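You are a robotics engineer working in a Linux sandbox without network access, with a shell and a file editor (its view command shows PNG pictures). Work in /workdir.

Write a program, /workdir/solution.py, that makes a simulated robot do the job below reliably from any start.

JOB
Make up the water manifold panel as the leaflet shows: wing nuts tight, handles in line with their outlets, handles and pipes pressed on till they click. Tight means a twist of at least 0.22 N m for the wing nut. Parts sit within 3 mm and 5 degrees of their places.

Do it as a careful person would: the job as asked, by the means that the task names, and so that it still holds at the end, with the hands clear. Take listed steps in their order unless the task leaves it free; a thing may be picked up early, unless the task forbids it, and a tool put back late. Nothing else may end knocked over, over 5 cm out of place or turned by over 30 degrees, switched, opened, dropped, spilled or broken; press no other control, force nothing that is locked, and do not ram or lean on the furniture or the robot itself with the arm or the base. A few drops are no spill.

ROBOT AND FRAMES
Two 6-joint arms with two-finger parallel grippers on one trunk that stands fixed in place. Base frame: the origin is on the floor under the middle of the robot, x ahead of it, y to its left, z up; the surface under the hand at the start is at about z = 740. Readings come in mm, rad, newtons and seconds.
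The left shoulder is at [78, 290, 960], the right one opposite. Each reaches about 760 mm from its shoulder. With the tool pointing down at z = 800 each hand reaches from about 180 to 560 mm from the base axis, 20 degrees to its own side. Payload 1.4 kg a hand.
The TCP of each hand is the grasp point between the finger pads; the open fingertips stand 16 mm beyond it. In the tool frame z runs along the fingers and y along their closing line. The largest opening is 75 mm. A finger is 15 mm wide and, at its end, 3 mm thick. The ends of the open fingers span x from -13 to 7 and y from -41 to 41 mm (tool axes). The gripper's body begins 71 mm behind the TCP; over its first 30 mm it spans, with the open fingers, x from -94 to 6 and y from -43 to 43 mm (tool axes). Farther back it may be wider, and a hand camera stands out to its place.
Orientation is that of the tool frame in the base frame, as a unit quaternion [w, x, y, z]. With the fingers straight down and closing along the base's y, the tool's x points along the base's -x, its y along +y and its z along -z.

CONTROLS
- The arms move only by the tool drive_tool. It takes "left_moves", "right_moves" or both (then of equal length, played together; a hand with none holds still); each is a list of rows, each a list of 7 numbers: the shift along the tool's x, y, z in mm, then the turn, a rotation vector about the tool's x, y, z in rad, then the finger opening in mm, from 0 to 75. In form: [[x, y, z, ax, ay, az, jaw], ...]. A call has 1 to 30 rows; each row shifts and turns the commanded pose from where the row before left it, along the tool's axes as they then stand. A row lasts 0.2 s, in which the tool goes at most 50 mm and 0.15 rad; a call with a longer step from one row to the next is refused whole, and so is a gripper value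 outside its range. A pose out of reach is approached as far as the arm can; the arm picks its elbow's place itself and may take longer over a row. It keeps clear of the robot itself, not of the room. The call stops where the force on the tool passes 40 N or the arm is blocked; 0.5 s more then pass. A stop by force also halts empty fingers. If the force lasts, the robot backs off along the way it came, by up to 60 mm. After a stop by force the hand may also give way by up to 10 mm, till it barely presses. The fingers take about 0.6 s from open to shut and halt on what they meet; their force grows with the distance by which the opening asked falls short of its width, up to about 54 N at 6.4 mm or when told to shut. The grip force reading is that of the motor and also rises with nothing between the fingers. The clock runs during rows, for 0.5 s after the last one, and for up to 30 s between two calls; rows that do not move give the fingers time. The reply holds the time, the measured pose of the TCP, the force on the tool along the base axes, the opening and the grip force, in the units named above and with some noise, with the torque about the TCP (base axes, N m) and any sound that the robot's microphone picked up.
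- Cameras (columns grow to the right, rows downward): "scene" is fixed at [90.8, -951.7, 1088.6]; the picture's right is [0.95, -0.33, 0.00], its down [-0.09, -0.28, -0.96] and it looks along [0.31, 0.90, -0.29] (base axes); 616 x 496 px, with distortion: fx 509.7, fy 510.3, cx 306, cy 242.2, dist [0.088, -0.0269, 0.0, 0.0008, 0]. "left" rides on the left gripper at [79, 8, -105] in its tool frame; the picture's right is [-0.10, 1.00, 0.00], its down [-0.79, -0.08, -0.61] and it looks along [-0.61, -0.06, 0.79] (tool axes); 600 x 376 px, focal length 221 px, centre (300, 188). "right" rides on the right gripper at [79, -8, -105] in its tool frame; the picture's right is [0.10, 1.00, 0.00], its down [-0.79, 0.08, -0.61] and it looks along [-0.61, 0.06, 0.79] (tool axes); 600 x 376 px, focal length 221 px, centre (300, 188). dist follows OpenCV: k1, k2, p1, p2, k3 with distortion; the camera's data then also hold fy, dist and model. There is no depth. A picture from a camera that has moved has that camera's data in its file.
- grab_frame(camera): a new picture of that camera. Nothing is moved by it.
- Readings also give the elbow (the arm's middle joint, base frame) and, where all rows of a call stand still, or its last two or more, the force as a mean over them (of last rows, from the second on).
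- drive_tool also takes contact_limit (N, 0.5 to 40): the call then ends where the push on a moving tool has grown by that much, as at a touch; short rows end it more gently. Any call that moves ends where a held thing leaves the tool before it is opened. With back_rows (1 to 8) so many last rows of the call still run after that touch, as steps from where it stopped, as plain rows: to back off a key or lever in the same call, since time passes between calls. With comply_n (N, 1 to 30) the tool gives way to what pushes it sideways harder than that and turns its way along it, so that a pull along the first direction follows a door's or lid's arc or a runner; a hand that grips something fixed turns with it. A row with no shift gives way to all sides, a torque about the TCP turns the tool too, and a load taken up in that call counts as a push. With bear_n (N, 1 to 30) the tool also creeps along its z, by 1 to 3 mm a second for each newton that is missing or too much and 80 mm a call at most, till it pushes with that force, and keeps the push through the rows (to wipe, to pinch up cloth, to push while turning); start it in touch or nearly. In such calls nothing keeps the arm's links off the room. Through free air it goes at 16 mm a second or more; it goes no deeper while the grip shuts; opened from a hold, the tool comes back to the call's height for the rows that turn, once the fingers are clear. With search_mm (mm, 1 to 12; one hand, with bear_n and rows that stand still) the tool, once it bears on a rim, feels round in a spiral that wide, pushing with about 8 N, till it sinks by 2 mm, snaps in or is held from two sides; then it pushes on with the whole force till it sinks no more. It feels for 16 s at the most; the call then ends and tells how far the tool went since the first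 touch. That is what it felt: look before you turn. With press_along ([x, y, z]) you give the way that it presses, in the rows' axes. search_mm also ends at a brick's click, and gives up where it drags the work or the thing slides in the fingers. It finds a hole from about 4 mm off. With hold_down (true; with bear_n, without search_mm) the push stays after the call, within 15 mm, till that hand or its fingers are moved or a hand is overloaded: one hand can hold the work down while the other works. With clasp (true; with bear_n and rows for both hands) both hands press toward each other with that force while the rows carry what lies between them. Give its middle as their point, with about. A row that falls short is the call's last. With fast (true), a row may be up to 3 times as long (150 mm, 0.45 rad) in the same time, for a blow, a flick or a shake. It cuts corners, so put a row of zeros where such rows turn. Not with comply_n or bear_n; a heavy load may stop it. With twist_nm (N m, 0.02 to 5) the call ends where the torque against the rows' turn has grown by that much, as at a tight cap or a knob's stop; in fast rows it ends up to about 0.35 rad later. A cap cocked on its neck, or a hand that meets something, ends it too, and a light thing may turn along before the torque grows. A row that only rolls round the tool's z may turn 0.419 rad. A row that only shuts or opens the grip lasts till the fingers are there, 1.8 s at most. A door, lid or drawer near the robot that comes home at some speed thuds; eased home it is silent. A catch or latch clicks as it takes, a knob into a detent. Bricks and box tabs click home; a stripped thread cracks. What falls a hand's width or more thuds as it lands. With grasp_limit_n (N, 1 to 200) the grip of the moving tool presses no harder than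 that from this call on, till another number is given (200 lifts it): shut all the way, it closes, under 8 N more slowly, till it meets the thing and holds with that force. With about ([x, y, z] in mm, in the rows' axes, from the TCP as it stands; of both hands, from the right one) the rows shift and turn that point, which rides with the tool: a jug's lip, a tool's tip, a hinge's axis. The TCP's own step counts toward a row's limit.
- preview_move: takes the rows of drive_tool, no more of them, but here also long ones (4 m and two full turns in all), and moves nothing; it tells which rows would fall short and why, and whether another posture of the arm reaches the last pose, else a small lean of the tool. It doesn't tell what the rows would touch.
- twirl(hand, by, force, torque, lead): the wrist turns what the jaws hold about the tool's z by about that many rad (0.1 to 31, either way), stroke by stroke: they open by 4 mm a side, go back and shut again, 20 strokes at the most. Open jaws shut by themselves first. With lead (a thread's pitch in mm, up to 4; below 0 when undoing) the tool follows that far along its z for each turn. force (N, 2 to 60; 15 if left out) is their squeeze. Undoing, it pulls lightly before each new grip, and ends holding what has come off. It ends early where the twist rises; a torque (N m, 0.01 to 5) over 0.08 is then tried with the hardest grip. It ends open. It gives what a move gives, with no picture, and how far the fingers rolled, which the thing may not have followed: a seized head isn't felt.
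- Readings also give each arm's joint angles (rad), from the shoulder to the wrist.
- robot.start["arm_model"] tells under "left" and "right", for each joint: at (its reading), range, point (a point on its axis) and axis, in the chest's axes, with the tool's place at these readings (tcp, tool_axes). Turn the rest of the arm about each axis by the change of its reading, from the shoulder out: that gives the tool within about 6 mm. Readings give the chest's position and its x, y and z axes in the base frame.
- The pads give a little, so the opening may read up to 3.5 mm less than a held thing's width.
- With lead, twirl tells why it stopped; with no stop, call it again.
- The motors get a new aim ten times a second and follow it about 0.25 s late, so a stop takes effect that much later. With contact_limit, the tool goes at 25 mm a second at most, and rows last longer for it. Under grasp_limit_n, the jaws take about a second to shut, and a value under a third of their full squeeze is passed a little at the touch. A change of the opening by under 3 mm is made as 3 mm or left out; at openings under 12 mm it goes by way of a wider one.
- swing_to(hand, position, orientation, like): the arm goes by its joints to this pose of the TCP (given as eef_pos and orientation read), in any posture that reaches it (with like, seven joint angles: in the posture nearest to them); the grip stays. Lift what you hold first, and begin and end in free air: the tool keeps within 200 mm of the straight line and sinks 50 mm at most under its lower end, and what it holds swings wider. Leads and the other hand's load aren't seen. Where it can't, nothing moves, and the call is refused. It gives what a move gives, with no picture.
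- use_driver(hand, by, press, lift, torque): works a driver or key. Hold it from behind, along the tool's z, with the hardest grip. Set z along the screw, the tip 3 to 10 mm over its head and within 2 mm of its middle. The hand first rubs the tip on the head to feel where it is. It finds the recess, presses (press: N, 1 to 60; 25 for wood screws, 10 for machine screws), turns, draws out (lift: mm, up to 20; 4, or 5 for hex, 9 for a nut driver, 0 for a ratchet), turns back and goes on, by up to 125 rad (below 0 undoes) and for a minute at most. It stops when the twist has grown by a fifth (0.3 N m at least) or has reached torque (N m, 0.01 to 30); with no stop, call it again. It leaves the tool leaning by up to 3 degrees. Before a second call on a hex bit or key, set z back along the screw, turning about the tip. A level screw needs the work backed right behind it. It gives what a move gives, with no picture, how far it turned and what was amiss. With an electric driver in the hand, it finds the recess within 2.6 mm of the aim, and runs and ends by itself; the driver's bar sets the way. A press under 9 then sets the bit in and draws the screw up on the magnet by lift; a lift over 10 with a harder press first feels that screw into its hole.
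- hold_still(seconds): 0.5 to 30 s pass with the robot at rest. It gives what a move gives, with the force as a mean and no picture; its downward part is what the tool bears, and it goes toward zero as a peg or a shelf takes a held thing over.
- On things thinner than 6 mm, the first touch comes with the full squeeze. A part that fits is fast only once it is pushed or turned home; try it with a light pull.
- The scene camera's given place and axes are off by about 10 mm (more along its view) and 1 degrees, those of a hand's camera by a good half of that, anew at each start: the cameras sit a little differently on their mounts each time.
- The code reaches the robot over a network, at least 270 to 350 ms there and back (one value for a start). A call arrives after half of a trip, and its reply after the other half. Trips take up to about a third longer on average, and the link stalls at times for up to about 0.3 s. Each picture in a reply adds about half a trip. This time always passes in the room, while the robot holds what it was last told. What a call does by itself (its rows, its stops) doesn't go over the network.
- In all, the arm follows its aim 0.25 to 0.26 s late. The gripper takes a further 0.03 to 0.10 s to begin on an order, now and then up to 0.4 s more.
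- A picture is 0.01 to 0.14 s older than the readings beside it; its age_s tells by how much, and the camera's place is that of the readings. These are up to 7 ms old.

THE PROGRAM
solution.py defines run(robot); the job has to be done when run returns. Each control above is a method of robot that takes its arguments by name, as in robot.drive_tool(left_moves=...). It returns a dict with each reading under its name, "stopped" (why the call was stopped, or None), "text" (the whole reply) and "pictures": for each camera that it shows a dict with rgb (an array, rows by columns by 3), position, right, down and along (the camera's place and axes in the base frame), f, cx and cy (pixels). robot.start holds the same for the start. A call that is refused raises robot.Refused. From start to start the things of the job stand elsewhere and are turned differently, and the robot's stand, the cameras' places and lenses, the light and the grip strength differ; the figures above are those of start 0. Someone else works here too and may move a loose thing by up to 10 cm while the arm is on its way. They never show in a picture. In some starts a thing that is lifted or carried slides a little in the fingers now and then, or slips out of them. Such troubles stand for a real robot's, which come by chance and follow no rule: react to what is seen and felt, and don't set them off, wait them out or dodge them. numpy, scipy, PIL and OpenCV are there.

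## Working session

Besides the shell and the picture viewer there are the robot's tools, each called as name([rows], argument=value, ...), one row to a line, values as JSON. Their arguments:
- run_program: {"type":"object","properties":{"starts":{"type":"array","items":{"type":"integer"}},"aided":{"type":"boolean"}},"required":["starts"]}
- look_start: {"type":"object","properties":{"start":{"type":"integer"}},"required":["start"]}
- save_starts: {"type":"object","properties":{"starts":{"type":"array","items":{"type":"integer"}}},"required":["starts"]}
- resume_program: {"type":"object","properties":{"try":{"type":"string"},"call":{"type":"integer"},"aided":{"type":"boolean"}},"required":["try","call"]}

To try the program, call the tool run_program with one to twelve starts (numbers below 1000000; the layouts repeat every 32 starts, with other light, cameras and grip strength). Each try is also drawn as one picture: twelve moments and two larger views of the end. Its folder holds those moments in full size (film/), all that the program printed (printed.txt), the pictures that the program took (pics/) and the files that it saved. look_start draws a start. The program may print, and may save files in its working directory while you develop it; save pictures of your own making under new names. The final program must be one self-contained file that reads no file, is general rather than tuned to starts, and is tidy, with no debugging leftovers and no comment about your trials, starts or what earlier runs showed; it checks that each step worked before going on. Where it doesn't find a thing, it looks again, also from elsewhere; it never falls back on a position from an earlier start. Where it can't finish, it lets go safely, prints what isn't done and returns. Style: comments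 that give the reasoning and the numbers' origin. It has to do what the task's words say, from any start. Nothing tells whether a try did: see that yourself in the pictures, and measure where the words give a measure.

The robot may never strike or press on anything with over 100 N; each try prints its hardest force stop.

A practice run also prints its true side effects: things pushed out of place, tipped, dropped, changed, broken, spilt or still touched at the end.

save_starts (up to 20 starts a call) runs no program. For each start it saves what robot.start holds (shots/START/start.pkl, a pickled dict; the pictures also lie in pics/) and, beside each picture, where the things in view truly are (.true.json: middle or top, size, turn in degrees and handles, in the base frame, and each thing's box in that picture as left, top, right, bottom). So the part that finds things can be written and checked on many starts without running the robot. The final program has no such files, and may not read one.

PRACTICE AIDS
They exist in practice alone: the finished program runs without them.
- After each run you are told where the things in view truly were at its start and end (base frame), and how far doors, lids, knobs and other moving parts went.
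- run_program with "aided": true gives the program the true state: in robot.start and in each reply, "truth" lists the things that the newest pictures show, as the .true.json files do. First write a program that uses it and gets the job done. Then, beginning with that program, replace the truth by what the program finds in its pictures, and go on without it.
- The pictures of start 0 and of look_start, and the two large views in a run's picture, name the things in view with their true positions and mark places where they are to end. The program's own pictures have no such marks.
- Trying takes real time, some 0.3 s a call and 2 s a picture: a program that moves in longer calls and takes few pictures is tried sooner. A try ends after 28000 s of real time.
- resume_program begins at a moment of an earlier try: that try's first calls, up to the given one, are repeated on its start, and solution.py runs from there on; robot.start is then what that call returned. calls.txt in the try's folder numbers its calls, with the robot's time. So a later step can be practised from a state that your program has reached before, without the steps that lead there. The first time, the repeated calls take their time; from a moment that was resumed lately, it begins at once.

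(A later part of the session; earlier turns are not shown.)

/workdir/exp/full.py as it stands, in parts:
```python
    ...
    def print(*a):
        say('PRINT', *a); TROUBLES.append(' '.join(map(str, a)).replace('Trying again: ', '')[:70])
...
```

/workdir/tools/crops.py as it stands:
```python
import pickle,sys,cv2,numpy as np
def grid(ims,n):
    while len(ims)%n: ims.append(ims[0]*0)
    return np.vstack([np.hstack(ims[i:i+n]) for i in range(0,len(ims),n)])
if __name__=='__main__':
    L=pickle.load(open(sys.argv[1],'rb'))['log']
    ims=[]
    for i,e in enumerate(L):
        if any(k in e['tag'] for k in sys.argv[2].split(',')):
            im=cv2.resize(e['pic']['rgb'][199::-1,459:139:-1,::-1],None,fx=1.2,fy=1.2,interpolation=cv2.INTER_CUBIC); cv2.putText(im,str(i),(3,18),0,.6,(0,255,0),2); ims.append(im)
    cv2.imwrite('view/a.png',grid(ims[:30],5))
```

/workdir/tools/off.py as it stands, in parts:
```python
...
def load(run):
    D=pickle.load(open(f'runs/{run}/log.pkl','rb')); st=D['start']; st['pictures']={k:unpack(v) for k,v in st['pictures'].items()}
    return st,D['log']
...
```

```bash
cd /workdir; cat src/find.py; cat exp/debug.py exp/full.py tools/mk.sh
```

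```text
# ---------------------------------------------------------------- finding things

def colour_mask(view, colour):
    a, b = np.moveaxis(tint(cv2.GaussianBlur(view.rgb, (0, 0), 0.7) * view.limb.balance), -1, 0)
    return {RED: (a > 0.17) & (a > 0.9 * b), BLUE: (b < -0.13) & (a < -0.02), WOOD: b > 0.1}[colour]


def blobs(mask, least):
    count, labels, stats, _ = cv2.connectedComponentsWithStats(mask.astype('u1'))
    return [np.argwhere(labels == k)[:, ::-1].astype(float) for k in range(1, count) if stats[k, 4] >= least]


def ground(view, uv, z):
    """Where the pixels' rays meet a level plane."""
    C = view.limb.camera
    rays = view.rays(uv) @ C[:3, :3].T
    return C[:3, 3] + rays * (z - C[2, 3]) / np.minimum(rays[..., 2:], -0.05)


def find_strips(view):
    """The middles of the panel's hot and cold strips: two parallel 150 x 26 mm patches, 216 mm apart."""
    strips = {}
    for colour in (RED, BLUE):
        strips[colour] = []
        for uv in blobs(colour_mask(view, colour), 80):
            corners = cv2.boxPoints(cv2.minAreaRect(ground(view, uv, BOARD_Z + 4)[:, :2].astype('f4')))
            short, long = sorted([corners[1] - corners[0], corners[2] - corners[1]], key=np.linalg.norm)
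            sizes = np.linalg.norm([long, short], axis=1)
            if 115 < sizes[0] < 200 and 15 < sizes[1] < 50 and view.inside(uv, 1).all():
                strips[colour].append((np.append(corners.mean(0), BOARD_Z + 4), np.append(unit(long), 0)))
    pairs = [(abs(np.linalg.norm(a - b) - 216) / 55 + abs(u @ unit(a - b)) / 0.3 + abs(v @ unit(a - b)) / 0.3, a, b)
             for a, u in strips[RED] for b, v in strips[BLUE]]
    misfit, hot, cold = min(pairs, key=lambda pair: pair[0], default=(9, None, None))
    return (hot, cold) if misfit < 1.8 else None


def pin(world, view, thing, local, seen, sigma):
    """Draws points of a thing toward the lines of sight through where they seem to be."""
    limb = view.limb
    sights = unit(carry(inv(limb.camera), np.array(seen)))
    A, J, miss = thing.jacobian() - limb.jacobian(camera=True), [], []
    for p, sight in zip(carry(thing.T, np.array(local, float)), sights @ limb.camera[:3, :3].T):
        across = np.eye(3) - np.outer(sight, sight)
        J.append(np.c_[np.cross(p, across), across] @ A)
        miss.append(across @ (limb.camera[:3, 3] - p))
    world.measure(np.vstack(J), np.concatenate(miss), sigma)


def slopes(rgb):
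    """The picture's gradients as a tensor (uu, uv, vv) of trace 1, and how much of an edge each pixel is."""
    smooth = cv2.GaussianBlur(rgb, (0, 0), 0.7)
    u, v = (cv2.Sobel(smooth, cv2.CV_32F, *order, scale=1 / 8) for order in ((1, 0), (0, 1)))
    tensor = np.array([u * u, u * v, v * v]).sum(3)
    size = tensor[0] + tensor[2] + 1e-6
    return tensor / size, size / (size + (2 + 0.025 * smooth.sum(2)) ** 2), size / cv2.dilate(size, None)


def clues(views, things, stuff, points):
    """How much the pictures show at each point that the known things don't explain: that colour, or for grey stuff any edges."""
    total, count = np.zeros((2,) + points.shape[:-1])
    for view in views:
        C, size = view.camera, view.size // 4
        uv = np.mgrid[:size[1], :size[0]][::-1].reshape(2, -1).T * 4 + 1.5
        _, seen, normal, _ = cast(things + view.fingers, C[:3, 3], view.rays(uv) @ C[:3, :3].T)
        seen, upward = seen.reshape(size[::-1]).astype('u1'), normal[:, 2].reshape(size[::-1]) > 0.9
        if stuff in (RED, BLUE):
            sign, known = colour_mask(view, stuff), np.isin(seen, (stuff, HAND))
        elif stuff == WOOD:
            sign, known = colour_mask(view, stuff), seen != NONE
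        else:
            sign = slopes(view.floats)[1] ** 2
            known = (seen != NONE) & ~(np.isin(seen, (MAT, WOOD)) & upward) | (cv2.dilate(seen, None) != seen)
            if stuff == BLACK:   # at least its sides are darker than the mat
                light = view.floats.sum(2)
                sign *= 0.3 + (cv2.erode(light, np.ones((5, 5))) < 0.6 * np.median(np.append(light[2::4, 2::4][seen == MAT], 0)))
        known = cv2.dilate(known.astype('u1'), None)
        p = carry(inv(C), points)
        uv = view.project(p)
        inside = view.inside(uv, 4) & (p[..., 2] > 40)
        u, v = np.moveaxis(np.rint(uv).astype(int) * inside[..., None], -1, 0)
        weight = inside * (known[v // 4, u // 4] == 0) * (250 / np.linalg.norm(p, axis=-1)) ** 4
        total, count = total + weight * sign[v, u], count + weight
    return total / (count + 0.1)


class Pattern:
    """A shape's visible edges as seen from all sides, so that many poses can be tried at once."""
    SIDES, SAMPLES = 260, 56

    def __init__(self, shape):
        self.shape, self.own = shape, shape.stuff[0]
        k = np.arange(self.SIDES) + 0.5
        z, a = 1 - 2 * k / self.SIDES, k * np.pi * (3 - 5 ** 0.5)
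        self.sides = np.c_[np.sqrt(1 - z * z) * np.cos(a), np.sqrt(1 - z * z) * np.sin(a), z]
        self.rows, self.length = np.zeros((self.SIDES, self.SAMPLES, 7), 'f4'), np.zeros(self.SIDES)

    def _learn(self, side):
        shape = self.shape
        eye = shape.middle + self.sides[side] * (170 + shape.radius)
        p, run = np.moveaxis(shape.edges[shape.outline(eye), :2], 1, 0)
        across = np.cross(run, unit(p - eye))
        length = np.linalg.norm(across, axis=1) + 1e-9
        step = 0.5 * across / length[:, None]
        depth, stuff, normal = (a.reshape(3, len(p), -1) for a in shape.cast(eye, unit(np.vstack([p, p - step, p + step]) - eye)))
        border, crease = (stuff[1] != stuff[2])[:, 0], (normal[1] * normal[2]).sum(1) < 0.5
        weight = np.cumsum(length * np.where(border, 1, 0.3 * crease) * (depth[0, :, 0] > np.linalg.norm(p - eye, axis=1) - 0.5))
        inner = (stuff[1:] == self.own)[..., 0]
        rows = np.c_[p, run * np.where(inner[1], -1, 1)[:, None], border & inner.any(0)]
        self.rows[side] = rows[np.searchsorted(weight, (np.arange(self.SAMPLES) + 0.5) / self.SAMPLES * weight[-1])]
        self.length[side] = weight[-1]

    def seen_from(self, eyes):
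        """For each eye: samples (point, way along the edge, whether the own stuff ends there) and their length."""
        side = ((eyes - self.shape.middle) @ self.sides.T).argmax(1)
        for k in np.unique(side[self.length[side] == 0]):
            self._learn(k)
        return self.rows[side], self.length[side]


class Patch:
    """The piece of a picture round a point, as tables of how well an edge of each direction fits at each pixel."""
    WAYS, WIDTHS = 16, (3.5, 2.2, 1.3, 0.7)

    def __init__(self, view, pattern, point, reach, things):
        self.pattern, self.from_base = pattern, inv(view.camera)
        p = carry(self.from_base, point[None])[0]
        self.distance = np.linalg.norm(p)
        pixels = view.f * self.distance / p[2] ** 2   # to the mm, at the most
        scale = min(1, 70 / (pixels * pattern.shape.radius))
        half = int((pattern.shape.radius + reach) * pixels * scale) + 6
        self.f, self.centre = view.f * scale, (view.centre - view.project(p)) * scale + half
        grid = np.mgrid[:2 * half + 1, :2 * half + 1][::-1].transpose(1, 2, 0)
        uv = ((grid - self.centre) / scale + view.centre).astype('f4')
        rgb = cv2.GaussianBlur(view.floats, (0, 0), 0.5 / scale) if scale < 0.8 else view.floats
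        rgb = cv2.remap(rgb, uv, None, cv2.INTER_CUBIC, borderMode=cv2.BORDER_REPLICATE).clip(0)
        tensor, edge, ridge = slopes(rgb)
        # What stands in front of the point's level hides it; there a pose is neither right nor wrong.
        C, coarse = view.camera, uv[::3, ::3]
        rays = view.rays(coarse.reshape(-1, 2)) @ C[:3, :3].T
        depth, stuff = cast(things + view.fingers, C[:3, 3], rays)[:2]
        hidden = (np.minimum(depth, 1e4) * rays[:, 2] + C[2, 3] > point[2] + 4) & (depth < self.distance + 10) | (stuff == HAND)
        hidden = cv2.dilate(hidden.reshape(coarse.shape[:2]).astype('u1'), np.ones((2, 2)))
        self.open = (hidden[grid[..., 1] // 3, grid[..., 0] // 3] == 0) & view.inside(uv)
        self.open[[0, -1]] = self.open[:, [0, -1]] = False
        usual = np.array(TINTS[pattern.own], 'f4')
        rgb = cv2.GaussianBlur(rgb, (0, 0), 0.7)
        off = (tint(rgb * view.limb.balance) - usual[:2]) / usual[2:] * (1 - gloom(rgb) * (pattern.own == BLACK))
        suits = (0.08 + np.exp(-0.5 * (off ** 2).sum(2))).clip(0, 0.5) / 0.5
        tables = []
        for a in np.arange(self.WAYS) * 2 * np.pi / self.WAYS:
            c, s = np.cos(a), np.sin(a)
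            plain = edge * ridge ** 0.5 * (tensor[0] * c * c + 2 * tensor[1] * c * s + tensor[2] * s * s) ** 4
            inner, outer = (np.roll(suits, (k * round(2.2 * s), k * round(2.2 * c)), (0, 1)) for k in (1, -1))
            tables += [plain, plain * inner * (1 - 0.6 * outer * (pattern.own in (RED, BLUE)))]
        tables = np.stack(tables, -1).astype('f4')
        self.tables = [cv2.GaussianBlur(cv2.dilate(tables, np.ones((2 * int(w) + 1,) * 2)), (0, 0), 0.5 + w / 2.5) for w in self.WIDTHS]

    def match(self, T, level):
        """For each pose: the mean fit of its edges where they are in sight, and their length in mm."""
        A = (self.from_base @ T).astype('f4')
        rows, length = self.pattern.seen_from(-np.einsum('nji,nj->ni', A[:, :3, :3], A[:, :3, 3]))
        p, run = carry(A, rows[..., :3]), rows[..., 3:6] @ A[:, :3, :3].transpose(0, 2, 1)
        flat = p[..., :2] / np.maximum(p[..., 2:], 1)
        run = run[..., :2] - flat * run[..., 2:]
        way = np.rint(np.arctan2(-run[..., 0], run[..., 1]) * (self.WAYS / 2 / np.pi)).astype('i4') % self.WAYS
        u, v = np.moveaxis(np.rint(flat * self.f + self.centre).astype('i4').clip(0, len(self.open) - 1), -1, 0)
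        seen = self.open[v, u]
        fit = self.tables[level][v, u, 2 * way + rows[..., 6].astype('i4')]
        return (fit * seen).sum(1) / seen.sum(1).clip(1), length * seen.mean(1)


class Search:
    """Finds a part's pose near a point: random poses, the best of them varied in ever smaller steps."""
    CHANCE = 0.2   # the fit that edges reach by luck

    def __init__(self, views, kind, point, reach, things):
        self.kind, self.point, self.reach = kind, point, reach
        patches = []
        for view in views:
            p = carry(inv(view.camera), point[None])[0]
            if p[2] > 50 and view.inside(view.project(p), 4):
                patches.append((np.linalg.norm(p) ** 2 / p[2], view))
        patches = [Patch(view, kind.pattern, point, reach, things) for _, view in sorted(patches, key=lambda pair: pair[0])[:4]]
        self.patches = sorted(patches, key=lambda patch: -patch.open.mean() * patch.f / patch.distance)[:3]

    def merit(self, T, level):
        return sum((fit - self.CHANCE) * length for fit, length in (patch.match(T, level) for patch in self.patches))

    def share(self, T):
        fit, length = np.array([patch.match(T[None], 2) for patch in self.patches]).reshape(-1, 2).T
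        return fit @ length / max(length.sum(), 6 * self.kind.shape.radius)

    def _vary(self, T, free, size):
        """Copies of poses, turned about the vertical and shifted; the free ones in all six ways."""
        shape = self.kind.shape
        step = DICE.normal(size=(len(T), 6)) * size * DICE.uniform(0.3, 1.3, (len(T), 1))
        step[:, [0, 1, 5]] *= np.where(free[:, None], 1, [0, 0, 0.15])
        R, middle = rot(step[:, :3] * 1.3 / shape.radius) @ T[:, :3, :3], carry(T, shape.middle[None])[:, 0]
        return poses(R, middle + step[:, 3:] - R @ shape.middle)

    def refine(self, T, free, first=0):
        """The best pose that these lead to, and whether it is a free one."""
        pixel = min(patch.distance / patch.f for patch in self.patches)
        for level, keep, brood in ((0, 90, 20), (1, 50, 30), (1, 30, 40), (2, 20, 50), (2, 14, 60), (3, 10, 80), (3, 6, 80))[first:]:
            merit = self.merit(T, level)
            best = np.argsort(-merit * np.where(free, 0.9, 1))[:keep]   # a free pose has more ways to fit by luck
            T, free = T[best], free[best]
            young = self._vary(np.repeat(T, brood, 0), np.repeat(free, brood), 0.9 * Patch.WIDTHS[level] * pixel)
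            young[::brood] = T
            T = young[self.merit(young, level).reshape(-1, brood).argmax(1) + brood * np.arange(len(T))]
            if keep == 30:   # a part that looks much the same either way up must be tried both ways
                T, free = np.concatenate([T, T[:10] @ self.kind.flip]), np.r_[free, free[:10]]
        best = (self.merit(T, 3) * np.where(free, 0.9, 1)).argmax()
        return T[best], free[best]

    def lying(self, relief, count=5000):
        """The best pose that rests on what is there: as on a plane, or at any tilt where the ground has a step."""
        shape = self.kind.shape
        xy = self.point[:2] + DICE.normal(size=(count, 2)) * self.reach / 2.2
        R = spin(UP, DICE.uniform(0, 2 * np.pi, count)) @ np.array(self.kind.rests)[DICE.integers(len(self.kind.rests), size=count), :3, :3]
        heights = relief.top(xy[:200] + DICE.normal(size=(200, 2)) * min(shape.radius / 3, 8))
        free = (np.ptp(heights) > 5) & (np.arange(count) % 2 == 0)
        R = rot(DICE.normal(size=(count, 3)) * [1, 1, 0] * min(12 / shape.radius, 0.5) * free[:, None]) @ R
        p = (shape.hull - shape.middle).astype('f4') @ R.transpose(0, 2, 1).astype('f4')
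        z = (relief.top(xy[:, None] + 0.88 * p[..., :2]) - p[..., 2]).max(1)
        return self.refine(poses(R, np.c_[xy, z] - R @ shape.middle), free)

# ---- development only
import pickle, time, os, sys, traceback, copy
np.set_printoptions(suppress=True, linewidth=200, precision=2)
LOG = dict(views=[], calls=[]); T0 = time.time(); NCALL = [0]; VERBOSE = [0]; START = [None]; BENCH = [None]
def say(*a):
    s = '[%d %.0fs] ' % (NCALL[0], time.time() - T0) + ' '.join(str(x) for x in a)
    open('trace.txt', 'a').write(s + '\n')
def err(A, B):
    return np.r_[A[:3, 3] - B[:3, 3], np.degrees(rotvec(A[:3, :3] @ B[:3, :3].T))].round(1)
class Spy:
    def __init__(s, r): s.r = r; s.start = r.start; s.Refused = r.Refused; s.truth = r.start.get('truth')
    def __getattr__(s, n):
        f = getattr(s.r, n)
        def g(**k):
            NCALL[0] += 1; out = f(**k)
            if out.get('truth'): s.truth = out['truth']
            LOG['calls'].append((NCALL[0], n, k, {a: b for a, b in out.items() if a not in ('pictures', 'text')}))
            if n != 'grab_frame':
                h = k.get('hand') or ('left' if 'left_moves' in k else 'right')
                extra = [l for l in out['text'].split('\n') if not l.startswith(('time', 'left', 'right', 'chest', 'stopped'))]
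                if VERBOSE[0] or out['stopped'] or extra:
                    say('   ', len(k.get(h + '_moves', [])), {a: b for a, b in k.items() if 'moves' not in a}, out.get(h + '_eef_pos'), 'F', out.get(h + '_mean force', out.get(h + '_force')), 'M', out.get(h + '_ft_torque'), 'o', out.get(h + '_opening'), (out['stopped'] or '')[:80], extra or '')
            return out
        return g
def state(b):
    m = b.world.members
    return dict(P=b.world.P.copy(), m=[{k: (('ref', m.index(v)) if any(v is x for x in m) else v) for k, v in t.__dict__.items()
        if k in ('local', 'carrier', 'error', 'q', 'q_seen', 'load', 'balance', 'aim', 'jaw', 'held', 'mount', 'seat', 'opening', 'width', 'home', 'misses', 'tight')} for t in m], leaflet=b.leaflet.local.copy())
def restore(b, s):
    if 'leaflet' in s: b.leaflet.local = s['leaflet']
    m = b.world.members; b.world.P = s['P'].copy() if 'P' in s else b.world.P
    for t, d in zip(m, s['m']):
        for k, v in d.items():
            if k != 'opening': setattr(t, k, m[v[1]] if isinstance(v, tuple) and len(v) and isinstance(v[0], str) and v[0] == 'ref' else v)
        if 'opening' in d: t.set(t.q, d['opening'])
def mark(b, name):
    say('MARK', name); pickle.dump(dict(state(b), call=NCALL[0], start=START[0]), open('mark_%s.pkl' % name, 'wb'))
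def short(t): return ''.join(w[:3] for w in t.name.split()[:2])
def hook(cls, name):
    def deco(g):
        f = getattr(cls, name); setattr(cls, name, lambda s, *a, **k: g(f, s, *a, **k))
    return deco
def log_view(b, v):
    st = state(b); del st['P']; LOG['views'].append(dict(copy.deepcopy(st), call=NCALL[0], hand=v.limb.hand, report={b.world.members.index(t): r for t, r in v.report.items()})); v.index = len(LOG['views']) - 1
def hooks():
    @hook(Lookout, '__init__')
    def _(f, b, robot): f(b, robot); BENCH[0] = b
    @hook(View, 'anchor')
    def _(f, v, thing):
        f(v, thing); b = BENCH[0]; log_view(b, v); arm = v.limb
        say(' look', v.index, arm.hand[0], ' '.join('%s %.2f' % (short(t), q) for t, (q, n) in v.report.items() if n > 25 and (q < .45 and t.name != 'fingers' or t is arm.held or t is b.panel or t is WATCH[0])), *[f(b, arm) for f in NOTE])
    @hook(Lookout, 'look')
    def _(f, b, arm, watch=None, *a, **k): WATCH[0] = watch; return f(b, arm, watch, *a, **k)
    @hook(Search, 'share')
    def _(f, s, T):
        q = f(s, T); say(' search', s.kind.name, s.point.round(), '->', carry(T, s.kind.shape.middle[None])[0].round(), 'tilt %.0f' % np.degrees(np.arccos(T[2, 2].clip(-1, 1))), '%.2f' % q); return q
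    for name in MORE: name()
WATCH = [None]; MORE = []; NOTE = []
def dump(): LOG['start'] = START[0]; pickle.dump(LOG, open('log.pkl', 'wb'))
RUN = run
def run(robot):
    r = Spy(robot); START[0] = robot.start; hooks()
    try: experiment(r)
    except Exception: print(traceback.format_exc()[-300:]); say(traceback.format_exc())
    dump(); print('calls', NCALL[0], 'secs', round(time.time() - T0), 'cpu', round(time.process_time()))
def resumed(robot, path, cls):
    s = pickle.load(open(path, 'rb')); now = robot.start; robot.start = START[0] = s['start']; b = cls(robot); restore(b, s); NCALL[0] = s['call']
    return b
def truth(b, word, near):
    c = [t for t in b.robot.truth or [] if word in t['name']]
    if not c: return None
    t = min(c, key=lambda t: np.linalg.norm(np.array(t['centre']) - near)); return t['centre'], t['yaw'], t['tilt']
_print = print; SEAT = [None]; NSTEP = [0]; TROUBLES = []
def rel(b, part):
    """truth of the part in the true panel's frame (middle), yaw and tilt"""
    T = b.robot.truth or []; P = [t for t in T if 'panel' in t['name']]
    if P: b.true_panel = P[0]
    if not hasattr(b, 'true_panel'): return ''
    P = b.true_panel; words = part.name.split(); c = [t for t in T if all(w in t['name'] for w in words)]
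    if not c: return ''
    R = spin(UP, np.radians(P['yaw'] + 90)); mine = carry(inv(b.panel.T), part.middle[None])[0]
    f = lambda t: (np.array(t['centre']) - [*P['centre'][:2], 772]) @ R
    t = min(c, key=lambda t: np.linalg.norm(f(t) - mine))
    return 'true-est %s yaw %d tilt %d' % ((f(t) - mine).round(1), (t['yaw'] - P['yaw'] + 90) % 180 - 90, t['tilt']) if np.linalg.norm(f(t) - mine) < 30 else 'true?'
def ms(b, part, seat): s, t, y = b.miss(part, seat); return '%s t%.1f y%.1f' % (s.round(1), t, y)
def job_hooks():
    global print
    def print(*a):
        say('PRINT', *a); TROUBLES.append(' '.join(map(str, a)).replace('Trying again: ', '')[:70])
    NOTE.append(lambda b, arm: (ms(b, arm.held, SEAT[0]) + ' ' + rel(b, arm.held)) if arm.held is not None and SEAT[0] is not None else rel(b, WATCH[0] or arm.held) if WATCH[0] or arm.held else '')
    @hook(Job, 'attempt')
    def _(f, b, step, *a):
        say('STEP', step.__name__, *[x.name for x in a[:1]]); f(b, step, *a)
        if step.__name__ not in ('clear_way', 'finish'): NSTEP[0] += 1; mark(b, '%02d' % NSTEP[0]); dump()
    @hook(Hands, 'route')
    def _(f, b, part, *a):
        t = time.time(); r = f(b, part, *a)
        say('ROUTE', part.name, part.middle.round(), 'tilt %.0f cost %.1f' % (np.degrees(np.arccos(part.T[2, 2].clip(-1, 1))), r.cost), r.arm.hand, 'w', part.kind.width[r.way], 'd', part.kind.depth[r.way], 'lean', np.degrees([lean_of(part.T @ r.pick), lean_of(r.target @ r.hold)]).round(), 'goal', r.goal, r.target[:3, 3].round(), '%.0fs' % (time.time() - t)); return r
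    @hook(Hands, 'take')
    def _(f, b, r): SEAT[0] = None; ROUTE[0] = r; f(b, r); ROUTE[0] = None
    @hook(Arm, 'grip')
    def _(f, a, o):
        r = ROUTE[0]; e = err(a.T, r.part.T @ r.pick) if r and o == 0 else None; f(a, o)
        if e is not None: say(' grip', e, a.opening)
    @hook(Hands, 'offer')
    def _(f, b, arm, seat, mouth): SEAT[0] = seat; f(b, arm, seat, mouth)
    @hook(Arm, 'settle')
    def _(f, a, T, shake=3, free=True):
        f(a, T, shake, free)
        if not free: say(' down', ms(BENCH[0], a.held, SEAT[0]) if SEAT[0] is not None else err(a.T, T), 'F', a.reply[a.hand + '_force'])
    @hook(Arm, 'drive')
    def _(f, a, aims, rest=0, **how):
        out = f(a, aims, rest, **how)
        if len(aims) == 1 and rest == 3 and a.held is not None: say(' press', ms(BENCH[0], a.held, SEAT[0]), 'F', a.reply.get(a.hand + '_mean force'), 'lead', (a.aim[:3, 3] - a.read[:3, 3]).round(1), a.sounds)
        return out
    @hook(Job, 'check')
    def _(f, b, part, seat, *a): say('CHECK', part.name, ms(b, part, seat), rel(b, part)); f(b, part, seat, *a)
    @hook(Job, 'plan_stroke')
    def _(f, b, nut):
        p = f(b, nut); PLAN[0] = '%s w%.0f d%.0f lean %.0f plan %.2f' % (p[0].hand[0], nut.kind.width[p[1]], nut.kind.depth[p[1]], np.degrees(lean_of(nut.T @ p[2])), p[3][-1]); return p
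    @hook(Job, 'stroke')
    def _(f, b, nut):
        out = f(b, nut); say('STROKE', PLAN[0], '%.2f' % out[0], out[1], 'z %.1f' % (inv(b.panel.T) @ nut.T)[2, 3], FOLLOW[0]); return out
    @hook(Arm, 'follow')
    def _(f, a, way, **how):
        out = f(a, way, **how); FOLLOW[0] = 'F %s M %s' % (a.reply[a.hand + '_force'], a.reply[a.hand + '_ft_torque']); return out
ROUTE = [None]; PLAN = [None]; FOLLOW = [None]
MORE.append(job_hooks)
def experiment(robot):
    try: RUN(robot)
    finally: _print(len(TROUBLES) - 1, 'troubles:', '; '.join(TROUBLES[:6] + TROUBLES[6:][-2:]))
#!/bin/sh
# mk.sh [experiment]: builds solution.py (with the development hooks if an experiment is named)
cd /workdir
F=""; for f in head kin solid shapes world find space arm plan work hands job; do [ -f src/$f.py ] && F="$F src/$f.py"; done
if [ -n "$1" ]; then cat $F exp/debug.py $(for e in "$@"; do echo exp/$e.py; done) > solution.py; else cat $F > solution.py; fi
python3 -m py_compile solution.py
```

```bash
cd /workdir; cp -r src src_bak_ctx9 2>/dev/null; cat tools/lg.py tools/plantest.py; python3 - <<'E'
import pickle,numpy as np
for s in (0,2,5,28):
    try: L=pickle.load(open('runs/020_start%d/log.pkl'%s,'rb'))
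    except Exception as e: print(s,e); continue
    F=[]
    C=L['calls']
    for i,(n,name,k,out) in enumerate(C[:-1]):
        if name=='drive_tool' and C[i+1][1]=='grab_frame':
            h='left' if 'left_moves' in k else 'right'
            F.append(np.linalg.norm(out[h+'_force']))
    print(s,len(F),np.percentile(F,[50,90,97,100]).round(1), np.sort(F)[-6:].round(1))
E
```

```text
import sys,os,glob,json; os.chdir('/workdir'); sys.path.insert(0,'tools')
for f in 'head kin solid shapes world find space arm plan work hands job'.split():
    if os.path.exists(f'src/{f}.py'): exec(compile(open(f'src/{f}.py').read(),f'src/{f}.py','exec'))
exec(open('exp/debug.py').read())
from crops import grid
def say(*a): print(*a)
class Run:
    def __init__(s,name):
        s.dir=(glob.glob(f'runs/{name}')+glob.glob(f'runs/{name}*'))[0]; s.L=pickle.load(open(s.dir+'/log.pkl','rb')); s.start=s.L['start']; s._b=None
        s.pics=[c[0] for c in s.L['calls'] if c[1]=='grab_frame']; s.files=sorted((f for f in glob.glob(s.dir+'/pics/*.png') if not os.path.basename(f).startswith('000')),key=lambda f:int(os.path.basename(f).split('_')[0]))[-len(s.pics):]
    @property
    def b(s):
        if s._b is None: s._b=globals().get('Job',Lookout)(s)
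        return s._b
    def picture(s,call):
        f=s.files[s.pics.index(call)]; p=json.load(open(f[:-4]+'.json')); p['rgb']=cv2.imread(f)[...,::-1]; return p
    def view(s,i):
        e=s.L['views'][i]; import copy; restore(s.b,copy.deepcopy(e)); a=s.b.arms[e['hand']=='right']; v=View(a,s.picture(e['call'])); v.anchor(s.b.panel if s.b.tray.local is None else s.b.tray); return v
    def show(s,i,z=3,crop=(170,40,430,230),dots=True):
        v=s.view(i); im=overlay(s.b.world,v,z,crop=crop,dots=dots); cv2.putText(im,str(i),(3,18),0,.6,(255,255,0),2); return im
def overlay(w,v,s=3,things=None,crop=None,dots=True):
    things=things or [t for t in w.things() if t.name!='palm']
    e=Edges(v,things,3); im=cv2.resize(v.rgb[...,::-1],None,fx=s,fy=s,interpolation=cv2.INTER_CUBIC)
    im=(255*(im/255)**.75).astype('u1')
    if len(e.uv) and dots:
        o,sc=e.pick(np.zeros(len(e.uv)),np.ones(len(e.uv)))
        for u,a,b in zip(e.uv,o,sc): cv2.circle(im,tuple(((u+.5)*s).astype(int)),0 if s<3 else 1,(255,0,255) if abs(a)>1 else (0,255,0) if b>.3 else (0,255,255),-1)
    if crop: im=im[int(crop[1]*s):int(crop[3]*s),int(crop[0]*s):int(crop[2]*s)]
    return im[::-1,::-1].copy()
if __name__=='__main__':
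    r=Run(sys.argv[1]); I=eval(sys.argv[2]); k=eval('dict(%s)'%(sys.argv[3] if len(sys.argv)>3 else '')); n=k.pop('n',2)
    cv2.imwrite('view/a.png',grid([r.show(i,**k) for i in I],n))
exec(open("/workdir/tools/lg.py").read().split("if __na"+"me")[0])
def truth_of(n):
    out={}
    for f in sorted(glob.glob(f'shots/{n}/pics/*.true.json')):
        for t in json.load(open(f))['things']: out[(t['name'],tuple(t['centre']))]=t
    return list(out.values())
Zr=lambda a: rot(UP*np.radians(a))
def true_pose(t):
    n,p,y=t['name'],np.array(t['centre']),t['yaw']; col=RED if 'red' in n or 'hot' in n else BLUE
    if 'panel' in n: return 'panel',pose(Zr(y+90),[*p[:2],BOARD_Z])
    if 'manifold' in n: k=1 if col==RED else -1; R=Zr(y+90*k); return n,pose(R,[*(p-R@[36*k,6.3,0])[:2],773])
    if 'bar' in n: return n,pose(Zr(y+90),[*p[:2],754])
    if 'handle' in n: R=Zr(y+90)@rot([np.radians(t['tilt']),0,0]); return n.replace('valve ',''),pose(R,p-R@[0,0,9])
    if 'nut' in n: R=Zr(y)@rot([np.radians(t['tilt']),0,0]); return n,pose(R,p-R@[0,0,10])
    return n.replace(' stub',''),pose(None,p-[0,0,45])
class Fake:
    Refused=KeyError
    def __init__(s,n): s.start=pickle.load(open(f'shots/{n}/start.pkl','rb'))
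def setup(b,n):
    tr=[true_pose(t) for t in truth_of(n)]; left=list(b.parts); c=spread(UP,.01,.01,1,1)
    for p in b.parts: p.local=None; p.carrier=None; p.seat=None; p.tight=False; p.misses=0
    rp=sorted([T[:3,3] for m,T in tr if m=='red pipe'],key=lambda p:p[0]); d=rp[-1]-rp[0]; R=rot(UP*np.arctan2(d[1],d[0]))
    b.tray.put(pose(R,rp[0]-R@[5,-346,0]),c); b.leaflet.local[0,3]=211
    for m,T in tr:
        if m=='panel': b.panel.put(T,c)
        elif 'pipe' not in m: p=[p for p in left if p.name==m][0]; left.remove(p); p.put(T,c)
    for s,col in ((1,BLUE),(-1,RED)):
        for p,(x,y) in zip(b.pipes[col],RACK): p.put(b.tray.T@pose(None,[x,s*y,0]),c)
OUT=[]
class Dry(Job):
    def review(s,p):
        if p.local is None: raise Trouble('hidden')
    def take(s,r):
        OUT.append('%s%.0f%s%d>%d'%(short(r.part)[-3:-2].upper(),r.cost,r.arm.hand[0],np.degrees(lean_of(r.part.T@r.pick)),np.degrees(lean_of(r.target@r.hold)))+('' if r.goal is not None else '~')) if r.cost>LIMIT else 0
        r.part.lay(r.settled,s.panel,.01,.01,1,1); s.moving=r.part
    def set_down(s,*a): pass
    def offer(s,arm,seat,m): s.moving.seat=seat; raise StopIteration
    def tighten(s,nut):
        if nut.seat is None: return
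        tot=0;n=0
        while tot<13*np.pi and n<8:
            arm,way,grip,turns=s.plan_stroke(nut); nut.lay(s.on_stud(nut,turns[-1]),s.panel,.01,.01,1,1); tot+=turns[-1]; n+=1
            if n==3: nut.local[2,3]=53
        OUT.append('[%s %.1f w%d l%d]'%(arm.hand[0],tot/n,nut.kind.width[way],np.degrees(lean_of(nut.T@grip))))
if __name__=='__main__':
  b=None; LIMIT=float(sys.argv[2])
  for n in eval(sys.argv[1]):
    if n==14: continue
    if b is None: b=Dry(Fake(n))
    setup(b,n); OUT.clear(); t=time.time()
    for step,*a in b.steps():
        k=len(OUT)
        try: step(*a)
        except StopIteration: pass
        except Trouble as e:
            if 'hidden' not in str(e): OUT.append('!!!%s %s %s'%(step.__name__,a[0].name if a else '',a[0].middle.round() if a else e))
        if step.__name__=='clear_way' and len(OUT)>k: OUT.append('(aside)')
    print(n,b.panel.T[:2,3].round(),'%.0fs'%(time.time()-t),' '.join(OUT),flush=True)
0 121 [ 3.9  9.1 11.1 26.7] [ 9.9 10.7 11.7 12.2 13.9 26.7]
2 101 [ 4.5  8.   9.7 12.4] [ 8.9  9.   9.7  9.8 11.5 12.4]
5 89 [ 4.6  8.1  9.5 12. ] [ 8.9  9.   9.5  9.7 10.4 12. ]
28 85 [ 6.3 10.2 11.7 13.4] [11.2 11.5 11.5 11.9 13.  13.4]
```

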